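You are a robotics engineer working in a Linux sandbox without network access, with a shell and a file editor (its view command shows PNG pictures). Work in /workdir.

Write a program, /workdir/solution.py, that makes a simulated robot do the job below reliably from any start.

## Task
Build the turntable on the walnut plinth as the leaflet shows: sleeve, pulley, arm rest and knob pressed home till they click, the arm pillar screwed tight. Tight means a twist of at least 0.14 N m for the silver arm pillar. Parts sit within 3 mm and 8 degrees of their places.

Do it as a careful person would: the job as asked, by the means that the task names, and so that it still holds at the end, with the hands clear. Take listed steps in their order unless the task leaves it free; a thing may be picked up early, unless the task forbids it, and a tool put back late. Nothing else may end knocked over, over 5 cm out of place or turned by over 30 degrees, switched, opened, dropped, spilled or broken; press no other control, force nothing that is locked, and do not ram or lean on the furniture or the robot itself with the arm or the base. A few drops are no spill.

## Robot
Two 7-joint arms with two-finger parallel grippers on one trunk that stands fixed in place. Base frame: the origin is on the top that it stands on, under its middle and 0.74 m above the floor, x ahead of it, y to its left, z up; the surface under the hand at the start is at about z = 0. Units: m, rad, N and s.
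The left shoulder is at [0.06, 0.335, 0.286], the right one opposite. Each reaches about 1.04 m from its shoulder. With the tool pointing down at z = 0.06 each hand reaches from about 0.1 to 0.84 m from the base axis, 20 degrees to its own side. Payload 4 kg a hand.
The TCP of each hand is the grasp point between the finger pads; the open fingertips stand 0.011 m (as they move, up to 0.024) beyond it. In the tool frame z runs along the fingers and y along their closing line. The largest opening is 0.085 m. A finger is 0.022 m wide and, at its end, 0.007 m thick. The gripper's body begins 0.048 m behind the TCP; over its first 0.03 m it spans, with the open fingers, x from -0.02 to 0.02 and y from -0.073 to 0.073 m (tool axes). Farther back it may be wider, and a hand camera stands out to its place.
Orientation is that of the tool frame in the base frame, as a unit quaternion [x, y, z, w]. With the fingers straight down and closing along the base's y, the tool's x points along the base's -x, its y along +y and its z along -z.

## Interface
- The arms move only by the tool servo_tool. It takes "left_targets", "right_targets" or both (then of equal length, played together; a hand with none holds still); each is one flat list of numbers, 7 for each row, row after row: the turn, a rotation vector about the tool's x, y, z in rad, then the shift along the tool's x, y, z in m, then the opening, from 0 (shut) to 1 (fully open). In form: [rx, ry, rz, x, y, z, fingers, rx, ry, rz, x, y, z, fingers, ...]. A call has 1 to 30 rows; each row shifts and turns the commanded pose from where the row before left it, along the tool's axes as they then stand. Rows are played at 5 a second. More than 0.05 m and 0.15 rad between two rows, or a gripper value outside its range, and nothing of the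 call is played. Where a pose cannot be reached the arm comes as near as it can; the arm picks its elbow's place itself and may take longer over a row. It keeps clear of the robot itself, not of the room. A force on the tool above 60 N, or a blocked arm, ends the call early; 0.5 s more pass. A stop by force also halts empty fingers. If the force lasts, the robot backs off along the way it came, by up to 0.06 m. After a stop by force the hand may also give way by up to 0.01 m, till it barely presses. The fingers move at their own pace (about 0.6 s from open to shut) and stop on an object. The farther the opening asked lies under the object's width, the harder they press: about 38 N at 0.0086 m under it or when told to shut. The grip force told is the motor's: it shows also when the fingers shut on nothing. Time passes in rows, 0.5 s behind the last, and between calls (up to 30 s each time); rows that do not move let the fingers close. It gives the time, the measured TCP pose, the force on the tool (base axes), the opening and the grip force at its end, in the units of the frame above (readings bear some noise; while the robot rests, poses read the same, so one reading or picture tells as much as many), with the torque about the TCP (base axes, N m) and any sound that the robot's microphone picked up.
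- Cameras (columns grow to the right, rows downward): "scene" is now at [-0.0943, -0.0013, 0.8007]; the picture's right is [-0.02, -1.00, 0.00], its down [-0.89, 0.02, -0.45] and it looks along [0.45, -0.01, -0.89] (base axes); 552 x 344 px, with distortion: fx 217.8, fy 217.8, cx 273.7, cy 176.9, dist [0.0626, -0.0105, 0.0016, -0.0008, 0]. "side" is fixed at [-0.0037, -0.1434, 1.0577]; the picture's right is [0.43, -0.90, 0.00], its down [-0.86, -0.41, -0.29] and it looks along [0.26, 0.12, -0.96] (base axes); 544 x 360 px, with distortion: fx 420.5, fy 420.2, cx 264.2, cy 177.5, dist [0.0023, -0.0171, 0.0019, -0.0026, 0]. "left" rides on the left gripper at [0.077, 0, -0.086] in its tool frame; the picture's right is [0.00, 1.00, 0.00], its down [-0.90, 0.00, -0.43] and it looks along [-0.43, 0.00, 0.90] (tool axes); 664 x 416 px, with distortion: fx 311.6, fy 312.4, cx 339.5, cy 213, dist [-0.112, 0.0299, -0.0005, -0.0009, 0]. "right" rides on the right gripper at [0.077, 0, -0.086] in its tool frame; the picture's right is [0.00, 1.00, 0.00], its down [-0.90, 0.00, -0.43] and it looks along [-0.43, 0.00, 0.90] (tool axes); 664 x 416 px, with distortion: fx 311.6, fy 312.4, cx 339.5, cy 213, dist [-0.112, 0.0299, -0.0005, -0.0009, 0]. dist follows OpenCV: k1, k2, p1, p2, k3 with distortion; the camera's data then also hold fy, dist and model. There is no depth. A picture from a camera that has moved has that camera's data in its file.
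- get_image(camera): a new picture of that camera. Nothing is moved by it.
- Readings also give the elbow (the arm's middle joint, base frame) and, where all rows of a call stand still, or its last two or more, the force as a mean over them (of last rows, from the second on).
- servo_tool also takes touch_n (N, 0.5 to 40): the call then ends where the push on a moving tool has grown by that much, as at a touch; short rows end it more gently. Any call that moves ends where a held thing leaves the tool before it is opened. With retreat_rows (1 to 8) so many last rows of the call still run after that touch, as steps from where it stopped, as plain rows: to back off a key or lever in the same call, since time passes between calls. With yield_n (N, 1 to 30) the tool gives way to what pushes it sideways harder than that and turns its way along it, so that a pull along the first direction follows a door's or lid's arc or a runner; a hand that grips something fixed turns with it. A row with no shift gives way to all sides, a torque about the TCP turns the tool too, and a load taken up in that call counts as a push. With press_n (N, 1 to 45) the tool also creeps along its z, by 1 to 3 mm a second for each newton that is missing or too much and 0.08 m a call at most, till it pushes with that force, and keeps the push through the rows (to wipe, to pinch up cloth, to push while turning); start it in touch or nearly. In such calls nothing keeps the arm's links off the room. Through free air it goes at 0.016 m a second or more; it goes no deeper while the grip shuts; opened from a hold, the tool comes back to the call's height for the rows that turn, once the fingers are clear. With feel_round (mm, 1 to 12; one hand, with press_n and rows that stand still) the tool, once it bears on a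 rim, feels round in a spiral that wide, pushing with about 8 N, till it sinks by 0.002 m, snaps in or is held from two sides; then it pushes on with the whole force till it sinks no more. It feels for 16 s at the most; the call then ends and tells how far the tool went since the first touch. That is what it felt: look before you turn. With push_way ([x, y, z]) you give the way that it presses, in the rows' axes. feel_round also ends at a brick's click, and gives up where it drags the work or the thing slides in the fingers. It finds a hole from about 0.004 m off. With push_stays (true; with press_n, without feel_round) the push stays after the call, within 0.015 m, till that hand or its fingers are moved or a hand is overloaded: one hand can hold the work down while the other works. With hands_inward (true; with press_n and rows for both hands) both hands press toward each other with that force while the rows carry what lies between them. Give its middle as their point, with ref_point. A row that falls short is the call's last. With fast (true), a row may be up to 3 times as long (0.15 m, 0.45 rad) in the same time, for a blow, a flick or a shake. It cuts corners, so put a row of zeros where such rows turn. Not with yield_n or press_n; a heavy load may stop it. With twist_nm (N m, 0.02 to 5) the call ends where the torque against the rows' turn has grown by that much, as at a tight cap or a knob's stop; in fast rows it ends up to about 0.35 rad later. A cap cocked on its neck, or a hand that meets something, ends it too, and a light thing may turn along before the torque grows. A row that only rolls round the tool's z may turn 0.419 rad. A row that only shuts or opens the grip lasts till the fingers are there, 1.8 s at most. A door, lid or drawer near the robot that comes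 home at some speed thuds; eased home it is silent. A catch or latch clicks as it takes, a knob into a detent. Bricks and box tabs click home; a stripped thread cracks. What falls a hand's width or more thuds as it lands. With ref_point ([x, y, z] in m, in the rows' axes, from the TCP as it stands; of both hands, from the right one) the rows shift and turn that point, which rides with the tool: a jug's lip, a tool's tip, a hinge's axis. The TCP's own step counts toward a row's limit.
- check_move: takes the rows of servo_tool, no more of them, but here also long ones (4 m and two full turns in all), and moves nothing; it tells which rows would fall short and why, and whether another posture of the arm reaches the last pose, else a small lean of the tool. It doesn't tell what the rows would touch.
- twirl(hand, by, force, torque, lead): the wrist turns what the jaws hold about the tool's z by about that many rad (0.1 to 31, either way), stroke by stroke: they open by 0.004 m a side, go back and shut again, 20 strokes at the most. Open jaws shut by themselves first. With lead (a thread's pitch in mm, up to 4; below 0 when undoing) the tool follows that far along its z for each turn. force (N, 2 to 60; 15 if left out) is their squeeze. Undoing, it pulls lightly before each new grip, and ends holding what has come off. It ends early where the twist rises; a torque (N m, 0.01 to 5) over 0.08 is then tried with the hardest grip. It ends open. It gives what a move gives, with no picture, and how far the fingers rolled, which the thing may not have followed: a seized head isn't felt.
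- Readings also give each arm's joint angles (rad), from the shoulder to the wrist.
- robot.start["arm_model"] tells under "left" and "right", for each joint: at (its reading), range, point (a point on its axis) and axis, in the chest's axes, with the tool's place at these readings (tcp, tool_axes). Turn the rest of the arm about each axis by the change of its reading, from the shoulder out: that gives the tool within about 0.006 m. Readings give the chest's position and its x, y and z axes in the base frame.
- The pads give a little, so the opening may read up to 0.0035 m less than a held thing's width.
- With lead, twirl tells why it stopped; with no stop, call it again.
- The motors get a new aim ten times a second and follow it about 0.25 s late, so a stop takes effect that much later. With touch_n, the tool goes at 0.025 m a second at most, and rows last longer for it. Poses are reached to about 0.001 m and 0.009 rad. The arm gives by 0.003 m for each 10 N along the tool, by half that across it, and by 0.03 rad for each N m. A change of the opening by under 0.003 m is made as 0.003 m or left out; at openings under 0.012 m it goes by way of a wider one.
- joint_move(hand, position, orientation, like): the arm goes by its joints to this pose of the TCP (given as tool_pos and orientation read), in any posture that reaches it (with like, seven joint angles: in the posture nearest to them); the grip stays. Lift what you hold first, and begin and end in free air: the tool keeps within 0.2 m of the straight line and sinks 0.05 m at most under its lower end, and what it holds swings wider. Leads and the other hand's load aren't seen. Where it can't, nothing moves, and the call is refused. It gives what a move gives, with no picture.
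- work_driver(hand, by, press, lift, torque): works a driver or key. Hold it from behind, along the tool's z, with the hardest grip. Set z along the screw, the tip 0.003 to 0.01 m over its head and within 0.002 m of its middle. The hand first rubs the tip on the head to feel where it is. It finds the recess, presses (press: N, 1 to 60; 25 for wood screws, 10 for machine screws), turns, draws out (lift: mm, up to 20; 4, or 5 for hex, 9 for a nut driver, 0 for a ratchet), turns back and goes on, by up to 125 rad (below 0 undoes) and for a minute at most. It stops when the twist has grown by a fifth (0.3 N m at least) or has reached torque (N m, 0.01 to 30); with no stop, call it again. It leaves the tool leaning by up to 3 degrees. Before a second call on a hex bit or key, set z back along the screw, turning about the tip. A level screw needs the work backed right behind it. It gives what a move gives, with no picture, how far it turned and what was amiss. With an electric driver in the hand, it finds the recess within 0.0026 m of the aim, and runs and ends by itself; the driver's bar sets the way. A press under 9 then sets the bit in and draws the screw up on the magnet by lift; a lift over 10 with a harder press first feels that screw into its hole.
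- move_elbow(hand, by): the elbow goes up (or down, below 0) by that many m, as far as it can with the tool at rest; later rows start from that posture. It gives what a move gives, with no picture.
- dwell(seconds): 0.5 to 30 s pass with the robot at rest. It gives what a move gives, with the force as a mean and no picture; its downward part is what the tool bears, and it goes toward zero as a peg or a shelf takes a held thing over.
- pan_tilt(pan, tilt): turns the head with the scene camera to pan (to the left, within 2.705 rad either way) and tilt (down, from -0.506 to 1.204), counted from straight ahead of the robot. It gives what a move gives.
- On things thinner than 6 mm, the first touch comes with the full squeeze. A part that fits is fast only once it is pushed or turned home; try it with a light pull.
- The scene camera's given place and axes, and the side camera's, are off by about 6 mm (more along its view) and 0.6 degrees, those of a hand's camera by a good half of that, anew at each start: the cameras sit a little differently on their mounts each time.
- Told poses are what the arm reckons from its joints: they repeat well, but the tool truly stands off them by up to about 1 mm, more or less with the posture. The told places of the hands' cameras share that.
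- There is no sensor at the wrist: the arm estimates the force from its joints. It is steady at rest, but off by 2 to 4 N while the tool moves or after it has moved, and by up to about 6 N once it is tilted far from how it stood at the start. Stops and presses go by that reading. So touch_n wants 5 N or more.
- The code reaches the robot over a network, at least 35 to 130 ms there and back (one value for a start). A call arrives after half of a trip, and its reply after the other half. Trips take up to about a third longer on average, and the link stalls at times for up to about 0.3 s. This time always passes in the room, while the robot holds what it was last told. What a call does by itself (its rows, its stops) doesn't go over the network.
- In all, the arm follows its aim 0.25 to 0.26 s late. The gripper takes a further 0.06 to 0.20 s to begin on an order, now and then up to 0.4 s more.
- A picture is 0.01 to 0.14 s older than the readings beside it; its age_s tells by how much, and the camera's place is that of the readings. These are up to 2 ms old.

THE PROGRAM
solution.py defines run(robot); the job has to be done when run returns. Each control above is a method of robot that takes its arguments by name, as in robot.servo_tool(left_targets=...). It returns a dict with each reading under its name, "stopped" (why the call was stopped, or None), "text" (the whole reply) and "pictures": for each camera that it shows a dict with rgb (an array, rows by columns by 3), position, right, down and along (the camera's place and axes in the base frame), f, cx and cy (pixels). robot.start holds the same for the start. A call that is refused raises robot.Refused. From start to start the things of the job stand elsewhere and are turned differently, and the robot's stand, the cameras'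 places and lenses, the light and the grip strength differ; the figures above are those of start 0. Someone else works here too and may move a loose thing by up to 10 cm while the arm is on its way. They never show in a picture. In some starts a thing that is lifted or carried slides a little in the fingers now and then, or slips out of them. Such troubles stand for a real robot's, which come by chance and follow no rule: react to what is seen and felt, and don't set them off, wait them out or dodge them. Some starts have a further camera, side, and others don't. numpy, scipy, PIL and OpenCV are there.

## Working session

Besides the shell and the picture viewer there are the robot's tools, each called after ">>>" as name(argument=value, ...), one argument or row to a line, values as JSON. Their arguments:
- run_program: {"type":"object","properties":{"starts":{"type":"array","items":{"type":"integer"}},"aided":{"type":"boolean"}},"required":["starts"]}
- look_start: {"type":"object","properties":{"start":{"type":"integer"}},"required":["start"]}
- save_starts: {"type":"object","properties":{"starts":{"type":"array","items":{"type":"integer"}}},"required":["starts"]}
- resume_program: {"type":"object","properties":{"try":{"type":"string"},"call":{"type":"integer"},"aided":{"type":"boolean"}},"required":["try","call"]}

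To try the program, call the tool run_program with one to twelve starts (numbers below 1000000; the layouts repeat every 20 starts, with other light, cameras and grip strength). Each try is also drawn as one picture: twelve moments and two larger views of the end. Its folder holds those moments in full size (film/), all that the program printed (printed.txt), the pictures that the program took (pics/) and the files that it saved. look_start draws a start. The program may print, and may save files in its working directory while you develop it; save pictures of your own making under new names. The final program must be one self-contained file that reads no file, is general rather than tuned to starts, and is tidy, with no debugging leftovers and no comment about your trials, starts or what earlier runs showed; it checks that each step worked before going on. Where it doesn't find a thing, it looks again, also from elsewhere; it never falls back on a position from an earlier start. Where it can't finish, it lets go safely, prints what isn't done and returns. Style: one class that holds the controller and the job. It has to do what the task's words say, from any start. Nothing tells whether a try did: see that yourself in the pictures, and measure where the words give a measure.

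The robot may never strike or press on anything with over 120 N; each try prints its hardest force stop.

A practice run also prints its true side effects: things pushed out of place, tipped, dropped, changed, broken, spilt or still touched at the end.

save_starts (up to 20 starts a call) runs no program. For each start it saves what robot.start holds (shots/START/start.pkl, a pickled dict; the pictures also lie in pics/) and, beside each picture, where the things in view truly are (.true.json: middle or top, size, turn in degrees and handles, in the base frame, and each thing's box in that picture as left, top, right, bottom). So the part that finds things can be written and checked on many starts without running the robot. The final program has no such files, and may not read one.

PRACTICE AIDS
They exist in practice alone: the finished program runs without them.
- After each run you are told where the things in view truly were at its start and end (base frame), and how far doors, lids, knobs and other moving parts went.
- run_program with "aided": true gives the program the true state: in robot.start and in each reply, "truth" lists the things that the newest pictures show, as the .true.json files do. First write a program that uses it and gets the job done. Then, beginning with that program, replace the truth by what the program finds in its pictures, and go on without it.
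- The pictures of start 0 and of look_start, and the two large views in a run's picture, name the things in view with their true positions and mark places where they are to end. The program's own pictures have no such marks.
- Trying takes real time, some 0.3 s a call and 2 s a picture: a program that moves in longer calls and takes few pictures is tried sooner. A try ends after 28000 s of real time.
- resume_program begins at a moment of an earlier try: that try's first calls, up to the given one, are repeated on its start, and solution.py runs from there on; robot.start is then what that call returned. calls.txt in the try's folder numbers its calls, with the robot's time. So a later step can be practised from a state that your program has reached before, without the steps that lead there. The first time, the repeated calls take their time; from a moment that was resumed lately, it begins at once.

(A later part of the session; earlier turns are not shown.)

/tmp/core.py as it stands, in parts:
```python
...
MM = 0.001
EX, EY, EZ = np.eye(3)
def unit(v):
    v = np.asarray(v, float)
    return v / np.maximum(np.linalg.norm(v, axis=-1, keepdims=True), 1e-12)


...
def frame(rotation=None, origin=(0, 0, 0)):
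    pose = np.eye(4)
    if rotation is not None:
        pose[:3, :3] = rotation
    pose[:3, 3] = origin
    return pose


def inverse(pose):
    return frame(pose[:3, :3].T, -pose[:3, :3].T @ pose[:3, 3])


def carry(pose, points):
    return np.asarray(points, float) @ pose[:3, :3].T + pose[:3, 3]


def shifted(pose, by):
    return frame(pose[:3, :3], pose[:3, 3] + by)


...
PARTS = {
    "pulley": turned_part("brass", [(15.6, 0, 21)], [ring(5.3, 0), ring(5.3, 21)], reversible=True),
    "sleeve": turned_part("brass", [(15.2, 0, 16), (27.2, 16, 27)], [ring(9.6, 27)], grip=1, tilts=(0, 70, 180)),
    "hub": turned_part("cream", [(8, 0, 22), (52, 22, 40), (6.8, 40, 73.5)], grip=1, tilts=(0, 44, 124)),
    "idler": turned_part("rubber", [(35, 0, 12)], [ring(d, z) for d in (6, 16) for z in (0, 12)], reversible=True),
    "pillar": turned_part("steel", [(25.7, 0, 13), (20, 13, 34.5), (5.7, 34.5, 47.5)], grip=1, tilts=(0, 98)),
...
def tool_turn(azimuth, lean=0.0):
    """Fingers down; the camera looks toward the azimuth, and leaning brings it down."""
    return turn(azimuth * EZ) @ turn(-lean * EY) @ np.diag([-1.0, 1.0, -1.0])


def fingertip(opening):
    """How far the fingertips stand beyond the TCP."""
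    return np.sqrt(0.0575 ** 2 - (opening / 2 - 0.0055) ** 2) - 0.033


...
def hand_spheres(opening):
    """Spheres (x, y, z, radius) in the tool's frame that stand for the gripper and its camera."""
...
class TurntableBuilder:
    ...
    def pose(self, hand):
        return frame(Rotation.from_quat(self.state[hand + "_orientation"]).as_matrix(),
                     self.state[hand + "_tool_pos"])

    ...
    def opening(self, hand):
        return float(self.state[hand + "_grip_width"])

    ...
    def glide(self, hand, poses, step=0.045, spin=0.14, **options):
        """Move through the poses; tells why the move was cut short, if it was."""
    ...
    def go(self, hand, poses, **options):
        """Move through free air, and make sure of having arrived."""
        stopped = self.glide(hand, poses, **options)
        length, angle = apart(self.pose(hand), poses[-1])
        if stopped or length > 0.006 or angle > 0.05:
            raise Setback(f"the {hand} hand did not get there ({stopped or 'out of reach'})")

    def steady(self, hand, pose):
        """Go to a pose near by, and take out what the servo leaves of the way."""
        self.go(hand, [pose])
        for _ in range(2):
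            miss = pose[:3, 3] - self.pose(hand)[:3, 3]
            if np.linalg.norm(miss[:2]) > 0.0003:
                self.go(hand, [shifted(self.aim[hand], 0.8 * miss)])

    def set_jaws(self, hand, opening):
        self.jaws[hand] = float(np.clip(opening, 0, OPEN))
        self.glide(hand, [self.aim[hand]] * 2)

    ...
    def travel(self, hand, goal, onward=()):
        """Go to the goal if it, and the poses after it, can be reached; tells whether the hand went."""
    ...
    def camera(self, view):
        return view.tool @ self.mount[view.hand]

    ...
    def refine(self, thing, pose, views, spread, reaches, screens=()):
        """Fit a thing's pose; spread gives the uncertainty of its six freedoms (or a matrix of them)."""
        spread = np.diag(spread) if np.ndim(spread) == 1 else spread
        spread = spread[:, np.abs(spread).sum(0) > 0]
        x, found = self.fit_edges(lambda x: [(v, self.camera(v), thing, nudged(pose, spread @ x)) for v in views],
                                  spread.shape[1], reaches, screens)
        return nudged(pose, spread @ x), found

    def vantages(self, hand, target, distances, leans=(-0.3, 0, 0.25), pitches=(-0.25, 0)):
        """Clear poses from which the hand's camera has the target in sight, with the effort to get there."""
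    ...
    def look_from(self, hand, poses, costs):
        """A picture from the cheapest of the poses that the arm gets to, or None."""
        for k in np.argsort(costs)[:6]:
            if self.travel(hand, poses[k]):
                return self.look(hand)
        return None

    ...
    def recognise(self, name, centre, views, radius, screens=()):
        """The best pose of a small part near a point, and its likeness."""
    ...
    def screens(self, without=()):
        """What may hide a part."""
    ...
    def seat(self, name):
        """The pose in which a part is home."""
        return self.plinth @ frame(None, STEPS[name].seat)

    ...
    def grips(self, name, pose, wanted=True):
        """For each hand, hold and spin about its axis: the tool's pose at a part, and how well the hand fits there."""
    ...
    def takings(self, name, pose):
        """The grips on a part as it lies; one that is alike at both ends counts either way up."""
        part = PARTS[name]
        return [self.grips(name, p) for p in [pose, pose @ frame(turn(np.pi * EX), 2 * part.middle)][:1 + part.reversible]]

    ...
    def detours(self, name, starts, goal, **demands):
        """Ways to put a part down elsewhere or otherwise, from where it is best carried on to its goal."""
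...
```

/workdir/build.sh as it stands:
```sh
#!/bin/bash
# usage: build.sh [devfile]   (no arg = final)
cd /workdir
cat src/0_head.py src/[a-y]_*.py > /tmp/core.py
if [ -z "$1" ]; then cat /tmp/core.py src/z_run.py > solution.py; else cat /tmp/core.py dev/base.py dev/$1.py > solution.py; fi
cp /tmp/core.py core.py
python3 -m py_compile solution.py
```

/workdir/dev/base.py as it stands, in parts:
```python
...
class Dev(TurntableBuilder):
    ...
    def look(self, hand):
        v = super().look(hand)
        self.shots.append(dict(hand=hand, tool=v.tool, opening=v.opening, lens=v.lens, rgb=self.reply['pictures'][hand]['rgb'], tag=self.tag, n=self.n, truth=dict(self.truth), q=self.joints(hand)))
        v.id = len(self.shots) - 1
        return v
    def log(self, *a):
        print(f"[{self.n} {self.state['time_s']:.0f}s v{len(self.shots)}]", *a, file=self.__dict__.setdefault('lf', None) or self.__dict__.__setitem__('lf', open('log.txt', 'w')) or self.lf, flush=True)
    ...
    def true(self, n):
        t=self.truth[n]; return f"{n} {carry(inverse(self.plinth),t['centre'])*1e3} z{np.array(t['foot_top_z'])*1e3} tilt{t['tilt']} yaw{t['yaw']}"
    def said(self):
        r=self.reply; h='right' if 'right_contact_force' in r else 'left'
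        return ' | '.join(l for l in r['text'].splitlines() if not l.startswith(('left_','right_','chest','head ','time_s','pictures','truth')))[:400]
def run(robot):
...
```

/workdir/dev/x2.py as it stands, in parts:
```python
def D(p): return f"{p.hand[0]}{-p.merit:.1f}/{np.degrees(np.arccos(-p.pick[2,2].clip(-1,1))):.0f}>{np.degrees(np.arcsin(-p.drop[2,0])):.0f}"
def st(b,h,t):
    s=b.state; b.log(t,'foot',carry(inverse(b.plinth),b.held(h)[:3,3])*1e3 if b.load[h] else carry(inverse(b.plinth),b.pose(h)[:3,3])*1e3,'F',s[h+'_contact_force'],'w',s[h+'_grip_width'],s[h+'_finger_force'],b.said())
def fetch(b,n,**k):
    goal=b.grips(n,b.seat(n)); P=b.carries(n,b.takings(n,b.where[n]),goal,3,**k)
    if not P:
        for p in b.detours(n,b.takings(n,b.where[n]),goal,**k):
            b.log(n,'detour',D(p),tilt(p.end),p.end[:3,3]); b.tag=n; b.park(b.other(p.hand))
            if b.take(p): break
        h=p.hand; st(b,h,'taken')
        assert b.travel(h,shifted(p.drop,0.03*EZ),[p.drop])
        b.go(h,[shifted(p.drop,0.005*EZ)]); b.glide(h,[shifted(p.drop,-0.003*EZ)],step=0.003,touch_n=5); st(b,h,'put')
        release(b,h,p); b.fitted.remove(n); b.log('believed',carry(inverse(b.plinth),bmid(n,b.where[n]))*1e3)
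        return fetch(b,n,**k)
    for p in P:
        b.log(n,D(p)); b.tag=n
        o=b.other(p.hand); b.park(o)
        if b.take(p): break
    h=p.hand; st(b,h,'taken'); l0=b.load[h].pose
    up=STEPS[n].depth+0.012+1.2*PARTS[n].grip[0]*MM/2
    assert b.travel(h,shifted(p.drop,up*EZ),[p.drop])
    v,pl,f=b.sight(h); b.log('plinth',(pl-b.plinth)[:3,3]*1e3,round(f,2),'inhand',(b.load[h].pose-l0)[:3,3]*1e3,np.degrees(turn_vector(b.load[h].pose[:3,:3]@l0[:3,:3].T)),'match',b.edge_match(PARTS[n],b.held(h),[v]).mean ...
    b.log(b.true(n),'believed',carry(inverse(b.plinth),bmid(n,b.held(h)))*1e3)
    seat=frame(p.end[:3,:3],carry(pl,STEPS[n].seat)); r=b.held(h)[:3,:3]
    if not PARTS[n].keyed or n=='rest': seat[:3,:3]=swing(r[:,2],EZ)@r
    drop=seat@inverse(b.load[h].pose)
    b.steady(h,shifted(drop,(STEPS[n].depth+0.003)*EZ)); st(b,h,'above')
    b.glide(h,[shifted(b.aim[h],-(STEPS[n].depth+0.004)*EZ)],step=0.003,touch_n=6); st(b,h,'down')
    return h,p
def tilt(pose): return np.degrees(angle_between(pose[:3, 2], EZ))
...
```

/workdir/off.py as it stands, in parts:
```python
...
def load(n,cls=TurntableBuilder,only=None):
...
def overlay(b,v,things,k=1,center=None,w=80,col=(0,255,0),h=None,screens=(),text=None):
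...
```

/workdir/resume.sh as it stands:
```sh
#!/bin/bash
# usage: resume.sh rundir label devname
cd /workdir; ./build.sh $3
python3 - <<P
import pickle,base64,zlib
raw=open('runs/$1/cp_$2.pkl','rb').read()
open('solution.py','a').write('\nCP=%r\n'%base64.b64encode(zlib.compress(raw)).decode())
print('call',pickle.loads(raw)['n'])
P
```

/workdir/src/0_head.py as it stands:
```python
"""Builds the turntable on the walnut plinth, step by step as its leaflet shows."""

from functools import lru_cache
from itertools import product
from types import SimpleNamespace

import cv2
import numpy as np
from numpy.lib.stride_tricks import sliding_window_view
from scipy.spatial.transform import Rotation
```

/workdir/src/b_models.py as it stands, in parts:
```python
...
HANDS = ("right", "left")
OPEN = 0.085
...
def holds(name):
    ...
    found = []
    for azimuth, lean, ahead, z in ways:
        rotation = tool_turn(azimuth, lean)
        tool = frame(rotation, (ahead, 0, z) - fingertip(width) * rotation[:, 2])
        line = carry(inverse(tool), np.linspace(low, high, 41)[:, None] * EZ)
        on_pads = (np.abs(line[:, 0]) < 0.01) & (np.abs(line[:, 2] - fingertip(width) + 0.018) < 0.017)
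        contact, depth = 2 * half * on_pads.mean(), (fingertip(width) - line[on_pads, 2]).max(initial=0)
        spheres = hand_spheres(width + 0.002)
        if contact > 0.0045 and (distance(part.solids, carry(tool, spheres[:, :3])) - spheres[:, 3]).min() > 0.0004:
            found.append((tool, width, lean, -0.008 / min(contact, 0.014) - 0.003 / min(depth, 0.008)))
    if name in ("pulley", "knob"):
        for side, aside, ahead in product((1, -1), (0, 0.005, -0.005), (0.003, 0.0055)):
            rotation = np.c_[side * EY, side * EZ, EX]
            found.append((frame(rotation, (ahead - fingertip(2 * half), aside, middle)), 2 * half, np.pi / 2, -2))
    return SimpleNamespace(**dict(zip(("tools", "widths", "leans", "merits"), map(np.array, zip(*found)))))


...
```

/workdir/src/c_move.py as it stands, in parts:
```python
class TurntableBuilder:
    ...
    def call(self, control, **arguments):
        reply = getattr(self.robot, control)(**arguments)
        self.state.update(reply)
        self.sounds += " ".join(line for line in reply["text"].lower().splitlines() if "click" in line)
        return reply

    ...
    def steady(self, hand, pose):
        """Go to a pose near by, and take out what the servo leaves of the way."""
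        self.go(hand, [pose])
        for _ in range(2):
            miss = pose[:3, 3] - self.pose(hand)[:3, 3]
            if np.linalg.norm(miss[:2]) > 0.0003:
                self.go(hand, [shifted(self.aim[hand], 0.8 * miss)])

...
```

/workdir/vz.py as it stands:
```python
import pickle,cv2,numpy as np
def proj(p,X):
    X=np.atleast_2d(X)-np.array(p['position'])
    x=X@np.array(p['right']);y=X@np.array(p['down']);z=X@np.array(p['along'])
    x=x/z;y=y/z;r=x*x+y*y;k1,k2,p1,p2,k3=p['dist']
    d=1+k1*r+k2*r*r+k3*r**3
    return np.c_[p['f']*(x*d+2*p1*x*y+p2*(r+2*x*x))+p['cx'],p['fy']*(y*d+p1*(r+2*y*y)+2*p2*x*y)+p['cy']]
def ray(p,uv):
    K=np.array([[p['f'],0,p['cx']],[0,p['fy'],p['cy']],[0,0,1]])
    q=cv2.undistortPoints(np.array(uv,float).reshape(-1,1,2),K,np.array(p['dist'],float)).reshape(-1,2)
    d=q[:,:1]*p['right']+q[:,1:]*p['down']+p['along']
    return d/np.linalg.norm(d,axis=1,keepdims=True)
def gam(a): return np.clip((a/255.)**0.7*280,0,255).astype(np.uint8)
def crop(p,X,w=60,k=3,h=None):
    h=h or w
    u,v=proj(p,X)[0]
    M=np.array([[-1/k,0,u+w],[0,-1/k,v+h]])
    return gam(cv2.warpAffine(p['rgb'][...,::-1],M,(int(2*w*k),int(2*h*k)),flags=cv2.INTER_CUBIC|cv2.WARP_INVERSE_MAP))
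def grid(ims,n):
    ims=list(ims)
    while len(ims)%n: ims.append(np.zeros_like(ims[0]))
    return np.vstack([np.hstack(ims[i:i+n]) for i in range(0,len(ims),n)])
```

```bash
cd /workdir; cat runs/012_start0/calls.txt | tail -10| cut -c1-100; ls runs/012_start0/film; cat > t7.py <<'E'
from t4 import *
b,V=load((12,0)); v=V[0]
b0,_=load((10,0),only=lambda i,s:False); p=b0.where['pulley']
print(p[:3,3],p[:3,2],v.tool, b.load if hasattr(b,'load') else '', b.aim)
f=sorted(glob.glob('runs/012_start0/film/*'))
cv2.imwrite('v/a.png',np.hstack([overlay(b,v,[(PARTS['pulley'],p)],2,carry(p,PARTS['pulley'].middle),150),cv2.resize(cv2.imread(f[-1]),(900,600))]))
E
python3 t7.py
```

```text
71 118.4 s check_move
72 123.7 s servo_tool
73 128.1 s servo_tool
74 128.1 s get_image
75 129.7 s servo_tool
76 130.4 s servo_tool
77 131.2 s servo_tool
78 132.6 s servo_tool
79 133.9 s servo_tool
80 135.0 s servo_tool
00_116s.png
01_116s.png
02_124s.png
03_124s.png
04_124s.png
05_124s.png
06_130s.png
07_130s.png
08_130s.png
09_130s.png
10_135s.png
11_135s.png
[ 0.26 -0.29  0.02] [ 1.    0.04 -0.  ] [[ 1.    0.04  0.01  0.27]
 [ 0.04 -0.99 -0.1  -0.29]
 [ 0.    0.1  -0.99  0.08]
 [ 0.    0.    0.    1.  ]] {'right': None, 'left': None} {'right': array([[ 0.62, -0.78, -0.  ,  0.23],
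       [-0.78, -0.62, -0.  , -0.54],
       [ 0.  ,  0.  , -1.  ,  0.3 ],
       [ 0.  ,  0.  ,  0.  ,  1.  ]]), 'left': array([[ 1.  ,  0.04,  0.01,  0.27],
       [ 0.04, -0.99, -0.1 , -0.29],
       [ 0.  ,  0.1 , -0.99,  0.08],
       [ 0.  ,  0.  ,  0.  ,  1.  ]])}
```

View /workdir/v/a.png

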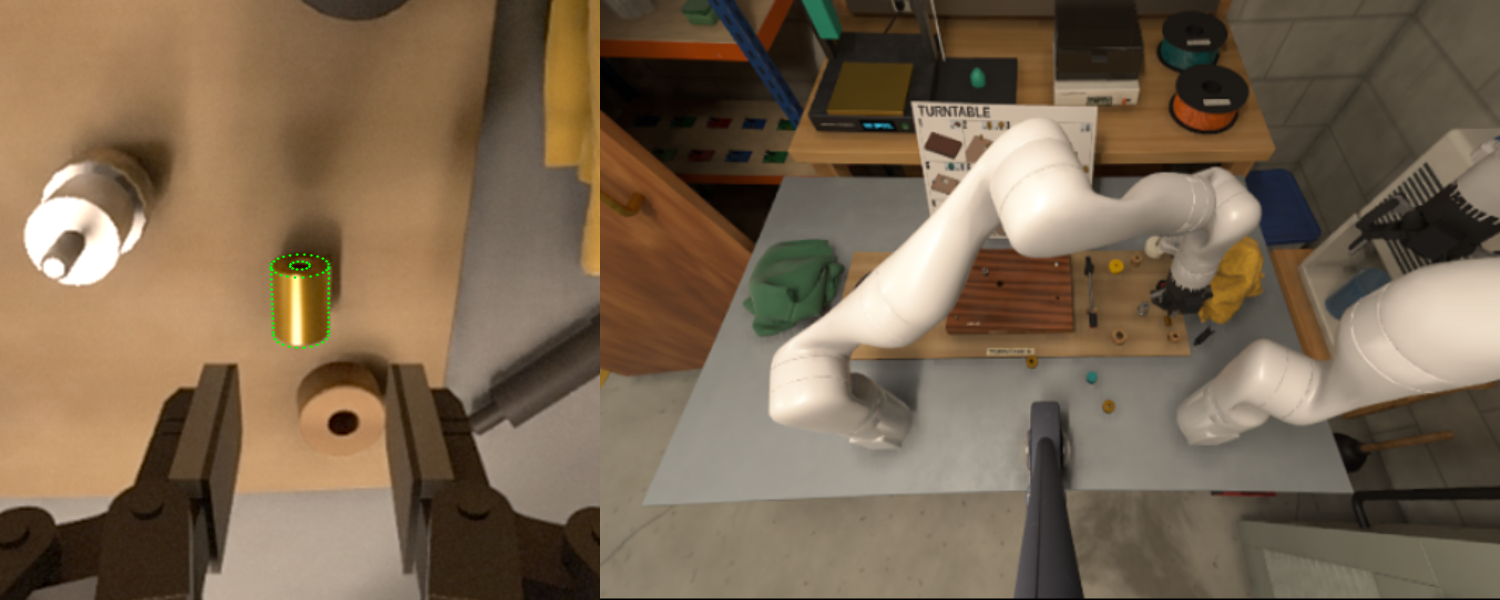

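```bash
cd /workdir; cat > dev/x3.py <<'E'
def main(b):
    h='right'; spot=carry(b.plinth,(-0.04,-0.03,0.051))
    for w,lean in ((0,0),(0.0156,0),(0.04,0),(0.0156,0.7)):
        R=tool_turn(np.pi/2,lean); b.jaws[h]=w
        low=(hand_spheres(w)[:,:3]@R[2]-hand_spheres(w)[:,3]).min()
        T=frame(R,spot-low*EZ)
        assert b.travel(h,shifted(T,0.02*EZ)); b.set_jaws(h,w); b.go(h,[shifted(T,0.006*EZ)])
        b.log('w',w,b.opening(h),b.state[h+'_finger_force'])
        for z in (3,2,1,0,-1,-2,-3,-4):
            b.glide(h,[shifted(T,z*MM*EZ)]*3); b.log(' ',z,round((b.pose(h)[2,3]-T[2,3])*1e3,2),b.state[h+'_contact_force'])
        b.go(h,[shifted(T,0.02*EZ)])
    n='pulley'; goal=b.grips(n,b.seat(n)); p=b.detours(n,b.takings(n,b.where[n]),goal)[0]
    b.log('hold: part in tool',carry(inverse(p.pick)@p.start,PARTS[n].middle)*1e3,fingertip(p.width)*1e3)
E
./resume.sh 010_start0 found x3
```

```text
call 70
```

>>> resume_program(
  try="010_start0",
  call=70,
)

```text
start 0: the program ran to its end; ended at 173 s after 52 calls; force stops 0; side effects: none; picture: runs/013_start0/film.png
truly, at the start (base frame, m): walnut plinth middle [0.347, 0.08, 0.042], turned -90.0 degrees; rubber idler wheel middle [0.363, -0.302, 0.015], turned -78.0 degrees; brass counterweight middle [0.086, -0.139, 0.006], turned -73.0 degrees; yellow singles adapter middle [0.422, -0.188, 0.014], turned -131.0 degrees; black record weight middle [0.546, -0.18, 0.014], turned -45.0 degrees; cream drive hub middle [0.46, -0.289, 0.046], turned -136.0 degrees; spoked platter middle [0.335, 0.38, 0.022], turned -90.0 degrees; tonearm middle [0.349, -0.115, 0.033], turned -90.0 degrees; brass bearing sleeve middle [0.178, 0.029, 0.014], turned 92.0 degrees; brass motor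 pulley middle [0.273, -0.292, 0.017], turned -88.0 degrees; black arm rest middle [0.239, -0.376, 0.008], turned 38.0 degrees; teal speed knob middle [0.146, -0.106, 0.009], turned -118.0 degrees; silver arm pillar middle [0.3, -0.24, 0.033], turned -90.0 degrees; turntable leaflet middle [0.613, 0.087, 0.133], turned -92.0 degrees; turntable project board middle [0.335, 0.08, 0.017], turned -90.0 degrees; yellow t-shirt middle [0.384, -0.45, 0.035], its own corners (two of the hem, then the upper outer ends) [[0.303, -0.445, 0.002], [0.379, -0.427, 0.001], [0.4, -0.548, 0.001], [0.323, -0.377, 0.003]], the middle of its top edge [0.476, -0.503, 0.002], 17% lying open
truly, at the end (base frame, m): walnut plinth middle [0.347, 0.08, 0.042], turned -90.0 degrees; rubber idler wheel middle [0.363, -0.302, 0.015], turned -78.0 degrees; brass counterweight middle [0.086, -0.139, 0.006], turned -73.0 degrees; yellow singles adapter middle [0.422, -0.188, 0.014], turned -131.0 degrees; black record weight middle [0.546, -0.18, 0.014], turned -45.0 degrees; cream drive hub middle [0.46, -0.289, 0.046], turned -136.0 degrees; spoked platter middle [0.335, 0.38, 0.022], turned -90.0 degrees; tonearm middle [0.349, -0.115, 0.033], turned -90.0 degrees; brass bearing sleeve middle [0.178, 0.029, 0.014], turned 92.0 degrees; brass motor pulley middle [0.273, -0.292, 0.017], turned -88.0 degrees; black arm rest middle [0.239, -0.376, 0.008], turned 38.0 degrees; teal speed knob middle [0.146, -0.106, 0.009], turned -118.0 degrees; silver arm pillar middle [0.3, -0.24, 0.033], turned -90.0 degrees; turntable project board middle [0.335, 0.08, 0.017], turned -90.0 degrees; turntable leaflet middle [0.613, 0.087, 0.133], turned -92.0 degrees; green shorts middle [0.364, 0.614, 0.033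], its own corners (two of the hem, then the upper outer ends) [[0.354, 0.568, 0.001], [0.484, 0.577, 0.001], [0.483, 0.682, 0.006], [0.334, 0.707, 0.002]], the middle of its top edge [0.44, 0.634, 0.001], 18% lying open
```

```bash
cd /workdir; cat runs/013_start0/log.txt | cut -d']' -f2- | cut -c1-220
```

```text
 w 0 0.0 29.3
   3 3.16 [-0.1, -1.0, 2.2]
   2 2.06 [0.3, -0.4, 2.6]
   1 0.86 [0.8, -1.9, 2.0]
   0 -0.04 [-0.9, -0.2, 1.3]
   -1 -0.24 [0.3, 0.3, 3.5]
   -2 -0.34 [0.1, 1.3, 4.3]
   -3 -0.34 [-0.2, -0.2, 6.7]
   -4 -0.34 [-0.6, -0.7, 8.4]
 w 0.0156 0.016 0.0
   3 3.15 [0.0, -0.2, 1.0]
   2 1.65 [0.4, -1.1, 1.1]
   1 0.85 [-0.3, -0.4, 1.3]
   0 -0.25 [-0.1, -0.4, 0.9]
   -1 -0.25 [-0.1, -1.2, 3.2]
   -2 -0.25 [-0.2, -1.6, 5.3]
   -3 -0.15 [-0.3, -2.2, 7.3]
   -4 -0.15 [0.2, -2.4, 9.3]
 w 0.04 0.04 0.0
   3 2.76 [0.9, -0.7, 1.6]
   2 1.66 [0.2, -1.8, 2.1]
   1 0.86 [-0.1, -1.3, 1.7]
   0 -0.04 [0.9, -0.4, 2.4]
   -1 -0.04 [0.5, -1.1, 4.8]
   -2 -0.04 [1.4, -1.7, 6.7]
   -3 -0.04 [-0.2, -2.2, 8.4]
   -4 -0.04 [1.0, -2.5, 9.6]
 w 0.0156 0.016 0.1
   3 3.11 [1.5, -2.5, -0.5]
   2 2.01 [0.8, -2.8, 1.1]
   1 1.11 [0.3, -3.2, 0.5]
   0 0.11 [0.6, -0.7, 0.4]
   -1 0.11 [0.7, -1.3, 3.0]
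   -2 0.11 [0.6, -1.7, 5.3]
   -3 0.01 [0.7, -2.1, 7.4]
   -4 0.01 [1.3, -2.6, 10.2]
 hold: part in tool [ 2.   -0.   20.95] 24.453981585265268
 real 72
```

```bash
cd /workdir; python3 - <<'E'
s=open('dev/x2.py').read()
open('dev/xlib.py','w').write(s[:s.index('def main')])
open('dev/x2.py','w').write(s[s.index('def main'):])
s=open('build.sh').read().replace('dev/base.py dev/$1.py','dev/base.py dev/xlib.py dev/$1.py'); open('build.sh','w').write(s)
E
cat > dev/x3.py <<'E'
def main(b):
    n='pulley'; goal=b.grips(n,b.seat(n)); p=b.detours(n,b.takings(n,b.where[n]),goal)[0]; h=p.hand
    b.jaws[h]=0.03; b.travel(h,shifted(p.pick,0.045*EZ)); v=b.look(h)
    pose = b.refine(PARTS[n], p.start, [v], (0.002, 0.002, 0.0002, 0, 0, 0), (5, 3, 2, 2))[0]; b.log((pose-p.start)[:3,3]*1e3)
    pick = shifted(p.pick, pose[:3, 3] - p.start[:3, 3])
    b.steady(h, shifted(pick, 0.022 * EZ)); st(b,h,'steady')
    b.glide(h, [shifted(b.aim[h], -0.022 * EZ)], step=0.01, touch_n=8); st(b,h,'down'); b.log((b.pose(h)-pick)[:3,3]*1e3); b.look(h); b.log(b.true(n))
    b.set_jaws(h,0); st(b,h,'shut'); b.log((b.pose(h)-pick)[:3,3]*1e3); b.look(h); b.log(b.true(n))
    for k in range(3):
        b.glide(h, [shifted(b.aim[h], 0.004 * EZ)]); st(b,h,'lift'); b.look(h); b.log(b.true(n))
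E
./resume.sh 010_start0 found x3
```

```text
call 70
```

>>> resume_program(
  try="010_start0",
  call=70,
  aided=true,
)

```text
start 0: the program ran to its end; ended at 138 s after 17 calls; force stops 0; side effects: deck pulley is still touched; picture: runs/014_start0/film.png
truly, at the start (base frame, m): walnut plinth middle [0.347, 0.08, 0.042], turned -90.0 degrees; rubber idler wheel middle [0.363, -0.302, 0.015], turned -78.0 degrees; brass counterweight middle [0.086, -0.139, 0.006], turned -73.0 degrees; yellow singles adapter middle [0.422, -0.188, 0.014], turned -131.0 degrees; black record weight middle [0.546, -0.18, 0.014], turned -45.0 degrees; cream drive hub middle [0.46, -0.289, 0.046], turned -136.0 degrees; spoked platter middle [0.335, 0.38, 0.022], turned -90.0 degrees; tonearm middle [0.349, -0.115, 0.033], turned -90.0 degrees; brass bearing sleeve middle [0.178, 0.029, 0.014], turned 92.0 degrees; brass motor pulley middle [0.273, -0.292, 0.017], turned -88.0 degrees; black arm rest middle [0.239, -0.376, 0.008], turned 38.0 degrees; teal speed knob middle [0.146, -0.106, 0.009], turned -118.0 degrees; silver arm pillar middle [0.3, -0.24, 0.033], turned -90.0 degrees; turntable leaflet middle [0.613, 0.087, 0.133], turned -92.0 degrees; turntable project board middle [0.335, 0.08, 0.017], turned -90.0 degrees; yellow t-shirt middle [0.384, -0.45, 0.035], its own corners (two of the hem, then the upper outer ends) [[0.303, -0.445, 0.002], [0.379, -0.427, 0.001], [0.4, -0.548, 0.001], [0.323, -0.377, 0.003]], the middle of its top edge [0.476, -0.503, 0.002], 17% lying open
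truly, at the end (base frame, m): walnut plinth middle [0.347, 0.08, 0.042], turned -90.0 degrees; rubber idler wheel middle [0.363, -0.302, 0.015], turned -78.0 degrees; brass counterweight middle [0.086, -0.139, 0.006], turned -73.0 degrees; yellow singles adapter middle [0.422, -0.188, 0.014], turned -131.0 degrees; black record weight middle [0.546, -0.18, 0.014], turned -45.0 degrees; cream drive hub middle [0.46, -0.289, 0.046], turned -136.0 degrees; spoked platter middle [0.335, 0.38, 0.022], turned -90.0 degrees; tonearm middle [0.349, -0.115, 0.033], turned -90.0 degrees; brass bearing sleeve middle [0.178, 0.029, 0.014], turned 92.0 degrees; brass motor pulley middle [0.273, -0.293, 0.028], turned -88.0 degrees; black arm rest middle [0.239, -0.376, 0.008], turned 38.0 degrees; teal speed knob middle [0.146, -0.106, 0.009], turned -118.0 degrees; silver arm pillar middle [0.3, -0.24, 0.033], turned -90.0 degrees; yellow t-shirt middle [0.384, -0.45, 0.035], its own corners (two of the hem, then the upper outer ends) [[0.303, -0.445, 0.002], [0.379, -0.427, 0.001], [0.4, -0.548, 0.001], [0.323, -0.377, 0.003]], the middle of its top edge [0.476, -0.503, 0.002], 17% lying open; turntable project board middle [0.335, 0.08, 0.017], turned -90.0 degrees
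```

```bash
cd /workdir; cat runs/014_start0/log.txt | cut -d']' -f2- | cut -c1-320; cat > show.py <<'E'
from off import *
import sys
r=int(sys.argv[1]); st=int(sys.argv[2]); ids=[int(a) for a in sys.argv[3:]]
b,V=load((r,st),only=lambda i,s:i in ids)
ims=[overlay(b,V[i],[],2,carry(V[i].tool,(0,0,0.025)),100,text=f"{i} {V[i].tag}") for i in ids]
cv2.imwrite('v/a.png',grid(ims,min(4,len(ims))))
E
python3 show.py 14 0 1 2 3 4
```

```text
 [ 0.76 -0.2  -0.01]
 steady foot [ -75.31 -370.29   59.6 ] F [0.7, 2.0, -0.5] w 0.0296 0.0 left joints allow a turn about the tool's z of: [4.887, -2.269]
 down foot [ -74.61 -370.29   38.5 ] F [0.3, 0.3, -1.4] w 0.0296 0.1 left joints allow a turn about the tool's z of: [4.887, -2.269]
 [ 0.31 -0.23  0.87]
 pulley [ -73.51 -372.29   17.  ] z[ 9. 24.] tilt90 yaw-88.0
 shut foot [ -74.61 -370.29   38.4 ] F [0.4, 0.2, -1.3] w 0.0156 37.8 left joints allow a turn about the tool's z of: [4.887, -2.269]
 [ 0.31 -0.23  0.77]
 pulley [ -73.51 -373.29   17.  ] z[ 9. 24.] tilt90 yaw-88.0
 lift foot [ -74.71 -370.39   41.8 ] F [0.7, 0.2, -1.9] w 0.0156 37.6 left joints allow a turn about the tool's z of: [4.887, -2.269]
 pulley [ -73.51 -373.29   20.  ] z[12. 28.] tilt90 yaw-88.0
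 lift foot [ -74.81 -370.39   46.8 ] F [1.1, 0.5, -1.4] w 0.0156 38.0 left joints allow a turn about the tool's z of: [4.887, -2.269]
 pulley [ -73.51 -373.29   25.  ] z[17. 32.] tilt90 yaw-88.0
 lift foot [ -74.51 -370.39   50.3 ] F [0.8, 0.3, -1.3] w 0.0156 37.8 left joints allow a turn about the tool's z of: [4.887, -2.269]
 pulley [ -73.51 -373.29   29.  ] z[21. 36.] tilt90 yaw-88.0
 real 22
```

View /workdir/v/a.png

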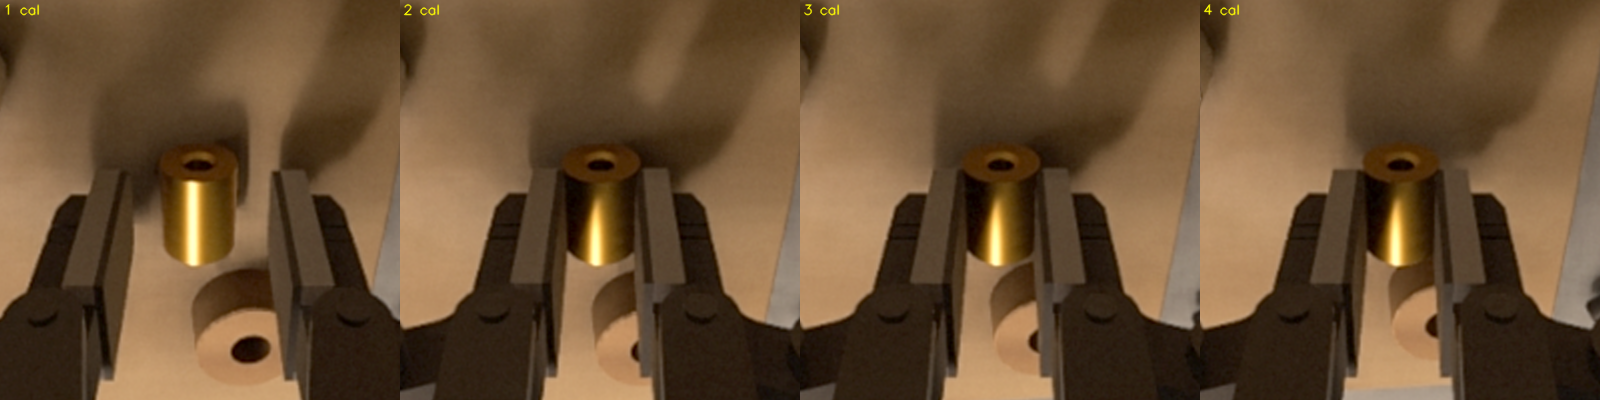

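```bash
cd /workdir; python3 - <<'E'
s=open('src/b_models.py').read()
s=s.replace("- 0.003 / min(depth, 0.008)))","- 0.006 / min(depth, 0.009)))").replace("2 * half, np.pi / 2, -2))","2 * half, np.pi / 2, -2.4))")
s=s.replace("if contact > 0.0045 and (","if contact > 0.0045 and depth > 0.003 and (")
open('src/b_models.py','w').write(s)
s=open('src/c_move.py').read()
s=s.replace("if np.linalg.norm(miss[:2]) > 0.0003:","if np.linalg.norm(miss * (1, 1, 0.5)) > 0.0004:")
open('src/c_move.py','w').write(s)
s=open('src/g_hands.py').read()
s=s.replace('''touch_n=8)
        self.set_jaws''','''touch_n=8)
        self.glide(hand, [shifted(self.aim[hand], min(0, pick[2, 3] - self.pose(hand)[2, 3]) * EZ)])
        self.set_jaws''')
open('src/g_hands.py','w').write(s)
s=open('dev/xlib.py').read()
s=s.replace("def fetch(b,n,**k):",'''def refind(b,n,h):
    b.load[h]=None; b.where.pop(n,None); b.jaws[h]=OPEN; b.glide(h,[shifted(b.aim[h],0.06*EZ)]); b.call('get_image',camera='scene'); b.look(h); b.log('refind',b.true(n))
    c=np.array(b.truth[n]['centre']); V=[]
    for k in range(2):
        P,E=b.vantages(h,c,(0.19,0.22,0.26),(-0.45,-0.2,0,0.25),(-0.25,0)); eye=(P@b.mount[h])[:,:3,3]-c
        like=sum(np.exp(8*(unit(eye)@unit(b.camera(v)[:3,3]-c)-1)) for v in V)
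        V.append(b.look_from(h,P,0.15*E+2*like+8*np.linalg.norm(eye,axis=1)))
    b.where[n],l=b.recognise(n,c,V,0.008,b.screens()); b.log('like',l)
def fetch(b,n,**k):
    for t in range(4):
        try: return fetch1(b,n,**k)
        except Setback as e:
            b.log('SETBACK',e); refind(b,n,[h for h in HANDS if b.load[h]][0])
def fetch1(b,n,**k):''').replace("return fetch(b,n,**k)\n    for p","return fetch1(b,n,**k)\n    for p")
s=s.replace("b.log(n,D(p));","b.log(n,D(p),carry(inverse(p.pick)@p.start,PARTS[n].middle)*1e3);").replace("tilt(p.end),p.end[:3,3]);","tilt(p.end),p.end[:3,3],carry(inverse(p.pick)@p.start,PARTS[n].middle)*1e3);")
open('dev/xlib.py','w').write(s)
s=open('dev/base.py').read()
s=s.replace("('left_','right_',","('left_','right_','left joints','right joints',")
open('dev/base.py','w').write(s)
E
./resume.sh 010_start0 found x2
```

```text
call 70
```

>>> resume_program(
  try="010_start0",
  call=70,
  aided=true,
)

```text
start 0: the program ran to its end; ended at 230 s after 89 calls; force stops 3, the hardest at 60 N; side effects: none; picture: runs/015_start0/film.png
truly, at the start (base frame, m): walnut plinth middle [0.347, 0.08, 0.042], turned -90.0 degrees; rubber idler wheel middle [0.363, -0.302, 0.015], turned -78.0 degrees; brass counterweight middle [0.086, -0.139, 0.006], turned -73.0 degrees; yellow singles adapter middle [0.422, -0.188, 0.014], turned -131.0 degrees; black record weight middle [0.546, -0.18, 0.014], turned -45.0 degrees; cream drive hub middle [0.46, -0.289, 0.046], turned -136.0 degrees; spoked platter middle [0.335, 0.38, 0.022], turned -90.0 degrees; tonearm middle [0.349, -0.115, 0.033], turned -90.0 degrees; brass bearing sleeve middle [0.178, 0.029, 0.014], turned 92.0 degrees; brass motor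 pulley middle [0.273, -0.292, 0.017], turned -88.0 degrees; black arm rest middle [0.239, -0.376, 0.008], turned 38.0 degrees; teal speed knob middle [0.146, -0.106, 0.009], turned -118.0 degrees; silver arm pillar middle [0.3, -0.24, 0.033], turned -90.0 degrees; turntable leaflet middle [0.613, 0.087, 0.133], turned -92.0 degrees; turntable project board middle [0.335, 0.08, 0.017], turned -90.0 degrees; yellow t-shirt middle [0.384, -0.45, 0.035], its own corners (two of the hem, then the upper outer ends) [[0.303, -0.445, 0.002], [0.379, -0.427, 0.001], [0.4, -0.548, 0.001], [0.323, -0.377, 0.003]], the middle of its top edge [0.476, -0.503, 0.002], 17% lying open
truly, at the end (base frame, m): walnut plinth middle [0.347, 0.081, 0.042], turned -90.0 degrees; rubber idler wheel middle [0.363, -0.302, 0.015], turned -78.0 degrees; brass counterweight middle [0.086, -0.139, 0.006], turned -73.0 degrees; yellow singles adapter middle [0.422, -0.188, 0.014], turned -131.0 degrees; black record weight middle [0.546, -0.18, 0.014], turned -45.0 degrees; cream drive hub middle [0.46, -0.289, 0.046], turned -136.0 degrees; spoked platter middle [0.335, 0.38, 0.022], turned -90.0 degrees; tonearm middle [0.349, -0.115, 0.033], turned -90.0 degrees; brass bearing sleeve middle [0.355, 0.108, 0.05], turned 87.0 degrees; brass motor pulley middle [0.398, 0.165, 0.062], turned 77.0 degrees; black arm rest middle [0.239, -0.376, 0.008], turned 38.0 degrees; teal speed knob middle [0.146, -0.106, 0.009], turned -118.0 degrees; silver arm pillar middle [0.3, -0.24, 0.033], turned -90.0 degrees; turntable project board middle [0.335, 0.08, 0.017], turned -90.0 degrees; turntable leaflet middle [0.613, 0.087, 0.133], turned -92.0 degrees; green shorts middle [0.364, 0.614, 0.033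], its own corners (two of the hem, then the upper outer ends) [[0.354, 0.568, 0.001], [0.484, 0.577, 0.001], [0.483, 0.682, 0.006], [0.334, 0.707, 0.002]], the middle of its top edge [0.44, 0.634, 0.001], 18% lying open
```

```bash
cd /workdir; cat runs/015_start0/log.txt | cut -c1-420
```

```text
[70 117s v0] pulley detour l8.9/6>0 90.0 [0.35 0.04 0.06] [ 2.   -0.   20.95]
[79 134s v1] taken foot [ -84.15 -372.57   60.79] F [1.0, 0.8, 0.1] w 0.0156 37.5 
[83 139s v1] put foot [  0.63 -38.81  59.43] F [0.2, 0.2, 0.1] w 0.0156 37.5 stopped in row 3 (left hand): the force on the tool changed by as much as was asked; the commanded pose now lies on the row's line, as far along as the tool got
[86 141s v2] pulley [  8.13 -45.19  59.  ] z[51. 66.] tilt90 yaw-135.0
[86 141s v2] believed [  8.09 -46.2   59.4 ]
[86 141s v2] pulley r4.9/52>38 [-2.81 -0.   24.11]
[98 158s v3] SETBACK the right hand did not get there (stopped in row 3 (right hand): the held thing left the tool; the commanded pose is now the measured one)
[101 159s v4] refind pulley [ 20.12 -34.18  59.  ] z[48. 69.] tilt90 yaw44.0
[107 164s v6] like 0.6907359459389056
[107 164s v6] pulley r5.5/45>-45 [ 0.35 -0.   26.93]
[117 173s v7] taken foot [ 13.29 -26.38 103.01] F [1.2, -2.7, -0.8] w 0.016 37.6 
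[120 177s v8] plinth [-0.66  0.42  0.6 ] 0.79 inhand [-0.07 -0.64 -0.21] [0.3  1.43 0.03] match 0.5199503477498842
[120 177s v8] pulley [49.98 84.85 96.  ] z[ 85. 107.] tilt179 yaw79.0 believed [50.13 85.22 95.6 ]
[123 180s v8] above foot [49.64 84.61 66.51] F [-0.5, 1.5, 1.6] w 0.016 37.5 
[124 181s v8] down foot [50.11 84.94 52.43] F [-0.9, 0.2, 4.7] w 0.016 37.4 
[125 188s v8] press10{'feel_round': 3} foot [50.79 84.46 50.9 ] F [-0.4, 1.5, 2.9] w 0.016 37.9 the right tool went since the first touch: [0.0001, -0.0004, -0.0013] | heard: snap | stopped in row 5 (right hand): it sank and bears again, or is held from two sides; the commanded pose is now the measured one
[126 188s v9] pulley [50.99 83.85 62.  ] z[51. 72.] tilt180 yaw78.0
[127 189s v9] press20{} foot [51.13 84.5  50.82] F [-3.6, -3.6, 19.4] w 0.016 37.9 
[128 191s v9] press30{} foot [51.15 84.75 47.55] F [-5.8, -5.2, 27.4] w 0.016 38.4 
[129 192s v9] press45{} foot [50.95 84.85 47.64] F [0.3, 2.0, 2.0] w 0.016 37.3 stops so far: 1, the hardest at 60 N | stopped in row 4 (right hand): the force on the tool passed its limit at 60 N (the readings are from after the stop); the commanded pose is now the measured one
[132 194s v10] pulley [50.99 83.85 62.  ] z[51. 72.] tilt180 yaw77.0
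[133 196s v10] CP pulley
[133 196s v10] sleeve r2.9/0>-0 [-0.    0.   20.43]
[143 206s v11] taken foot [-168.56  -51.84   45.46] F [1.4, -1.3, -0.7] w 0.0276 38.2 stops so far: 1, the hardest at 60 N
[146 208s v12] plinth [-0.03 -0.18  0.69] 0.75 inhand [-0.62 -0.98 -0.15] [ 0.16 -0.68 -0.01] match 0.4697473965470436
[146 208s v12] sleeve [ 9.05 26.81 92.  ] z[ 78. 106.] tilt1 yaw77.0 believed [ 8.27 26.5  92.12]
[149 210s v12] above foot [ 7.3  27.44 53.71] F [1.1, -0.1, 0.4] w 0.0276 38.0 stops so far: 1, the hardest at 60 N
[150 212s v12] down foot [ 7.49 27.92 48.21] F [0.3, -1.0, -0.2] w 0.0276 38.1 stops so far: 1, the hardest at 60 N | stopped in row 4 (right hand): the force on the tool changed by as much as was asked; the commanded pose now lies on the row's line, as far along as the tool got
[151 222s v12] press10{'feel_round': 3} foot [ 7.94 27.71 36.24] F [-0.8, -0.2, 2.8] w 0.0276 37.7 the right tool went since the first touch: [0.0002, -0.0012, 0.0001] | stops so far: 1, the hardest at 60 N | stopped in row 5 (right hand): it sank and bears again, or is held from two sides; the commanded pose is now the measured one
[152 222s v13] sleeve [ 8.05 26.81 50.  ] z[36. 64.] tilt2 yaw79.0
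[153 224s v13] press20{} foot [ 8.6  28.14 35.74] F [-2.8, -4.0, 19.4] w 0.0276 37.9 stops so far: 1, the hardest at 60 N
[154 225s v13] press30{} foot [ 8.94 28.32 34.84] F [-0.2, 0.3, 0.5] w 0.0268 38.0 stops so far: 2, the hardest at 60 N | stopped in row 3 (right hand): the force on the tool passed its limit at 60 N (the readings are from after the stop); the commanded pose is now the measured one
[155 226s v13] press45{} foot [ 9.89 28.84 34.63] F [0.3, 0.5, 3.7] w 0.0268 37.6 stops so far: 3, the hardest at 60 N | stopped in row 4 (right hand): the force on the tool passed its limit at 60 N (the readings are from after the stop); the commanded pose is now the measured one
[158 228s v14] sleeve [ 8.05 27.81 50.  ] z[36. 63.] tilt0 yaw87.0
[159 230s v14] CP sleeve
[159 230s v14] real 179
```

```bash
cd /workdir; sed -n '88,99p' runs/015_start0/calls.txt | cut -c1-100; cat > dev/x3.py <<'E'
def main(b):
    h='right'; n='pulley'; b.aim={k:b.pose(k) for k in HANDS}; b.jaws[h]=0
    st(b,h,'shut') if 0 else None
    for k in (0,1,2,3,6,12,24):
        b.glide(h, [shifted(b.aim[h], k*MM * EZ)]); st(b,h,'lift'); b.look(h); b.log(b.true(n))
E
./resume.sh 010_start0 found x3
```

```text
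88 146.8 s servo_tool
89 146.8 s check_move
90 151.3 s servo_tool
91 151.3 s get_image
92 152.1 s servo_tool
93 152.9 s servo_tool
94 153.6 s servo_tool
95 155.0 s servo_tool
96 155.8 s servo_tool
97 157.1 s servo_tool
98 158.4 s servo_tool
99 159.3 s servo_tool
call 70
```

>>> resume_program(
  try="015_start0",
  call=97,
  aided=true,
)

```text
start 0: the program ran to its end; ended at 163 s after 14 calls; force stops 0; side effects: deck pulley is still touched; picture: runs/016_start0/film.png
truly, at the start (base frame, m): walnut plinth middle [0.347, 0.08, 0.042], turned -90.0 degrees; rubber idler wheel middle [0.363, -0.302, 0.015], turned -78.0 degrees; brass counterweight middle [0.086, -0.139, 0.006], turned -73.0 degrees; yellow singles adapter middle [0.422, -0.188, 0.014], turned -131.0 degrees; black record weight middle [0.546, -0.18, 0.014], turned -45.0 degrees; cream drive hub middle [0.46, -0.289, 0.046], turned -136.0 degrees; spoked platter middle [0.335, 0.38, 0.022], turned -90.0 degrees; tonearm middle [0.349, -0.115, 0.033], turned -90.0 degrees; brass bearing sleeve middle [0.178, 0.029, 0.014], turned 92.0 degrees; brass motor pulley middle [0.273, -0.292, 0.017], turned -88.0 degrees; black arm rest middle [0.239, -0.376, 0.008], turned 38.0 degrees; teal speed knob middle [0.146, -0.106, 0.009], turned -118.0 degrees; silver arm pillar middle [0.3, -0.24, 0.033], turned -90.0 degrees; turntable leaflet middle [0.613, 0.087, 0.133], turned -92.0 degrees; turntable project board middle [0.335, 0.08, 0.017], turned -90.0 degrees; yellow t-shirt middle [0.384, -0.45, 0.035], its own corners (two of the hem, then the upper outer ends) [[0.303, -0.445, 0.002], [0.379, -0.427, 0.001], [0.4, -0.548, 0.001], [0.323, -0.377, 0.003]], the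 middle of its top edge [0.476, -0.503, 0.002], 17% lying open
truly, at the end (base frame, m): walnut plinth middle [0.347, 0.08, 0.042], turned -90.0 degrees; rubber idler wheel middle [0.363, -0.302, 0.015], turned -78.0 degrees; brass counterweight middle [0.086, -0.139, 0.006], turned -73.0 degrees; yellow singles adapter middle [0.422, -0.188, 0.014], turned -131.0 degrees; black record weight middle [0.546, -0.18, 0.014], turned -45.0 degrees; cream drive hub middle [0.46, -0.289, 0.046], turned -136.0 degrees; spoked platter middle [0.335, 0.38, 0.022], turned -90.0 degrees; tonearm middle [0.349, -0.115, 0.033], turned -90.0 degrees; brass bearing sleeve middle [0.178, 0.029, 0.014], turned 92.0 degrees; brass motor pulley middle [0.355, 0.034, 0.107], turned -135.0 degrees; black arm rest middle [0.239, -0.376, 0.008], turned 38.0 degrees; teal speed knob middle [0.146, -0.106, 0.009], turned -118.0 degrees; silver arm pillar middle [0.3, -0.24, 0.033], turned -90.0 degrees; turntable project board middle [0.335, 0.08, 0.017], turned -90.0 degrees; turntable leaflet middle [0.613, 0.087, 0.133], turned -92.0 degrees; green shorts middle [0.364, 0.614, 0.033], its own corners (two of the hem, then the upper outer ends) [[0.354, 0.568, 0.001], [0.484, 0.577, 0.001], [0.483, 0.682, 0.006], [0.334, 0.707, 0.002]], the middle of its top edge [0.44, 0.634, 0.001], 18% lying open
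```

```bash
cd /workdir; cat runs/016_start0/log.txt | cut -d']' -f2- | cut -c1-320;python3 show.py 16 0 0 1 2 3 4 5 6
```

```text
 lift foot [ -4.48 -32.71  76.6 ] F [-0.8, 1.4, 2.9] w 0.016 37.9 
 pulley [  8.13 -45.19  59.  ] z[51. 66.] tilt90 yaw-135.0
 lift foot [ -4.38 -32.71  77.3 ] F [0.2, 1.8, 2.7] w 0.016 38.0 
 pulley [  8.13 -45.19  60.  ] z[52. 67.] tilt90 yaw-135.0
 lift foot [ -4.48 -32.71  79.3 ] F [-0.6, 1.8, 1.7] w 0.016 37.3 
 pulley [  8.13 -45.19  62.  ] z[54. 69.] tilt90 yaw-135.0
 lift foot [ -4.48 -32.91  82.7 ] F [-1.3, 1.5, 0.6] w 0.016 37.9 
 pulley [  8.13 -45.19  65.  ] z[57. 73.] tilt90 yaw-135.0
 lift foot [ -4.08 -32.91  89.6 ] F [-1.3, 0.4, 1.0] w 0.016 38.1 
 pulley [  9.13 -45.19  71.  ] z[64. 79.] tilt90 yaw-135.0
 lift foot [ -4.18 -33.61 100.7 ] F [-0.4, 2.1, 0.6] w 0.016 37.6 
 pulley [  8.13 -46.19  83.  ] z[75. 90.] tilt90 yaw-135.0
 lift foot [ -4.18 -33.41 124.7 ] F [-1.1, 2.8, 0.5] w 0.016 37.2 
 pulley [  8.13 -46.19 107.  ] z[ 99. 115.] tilt90 yaw-135.0
 real 12
```

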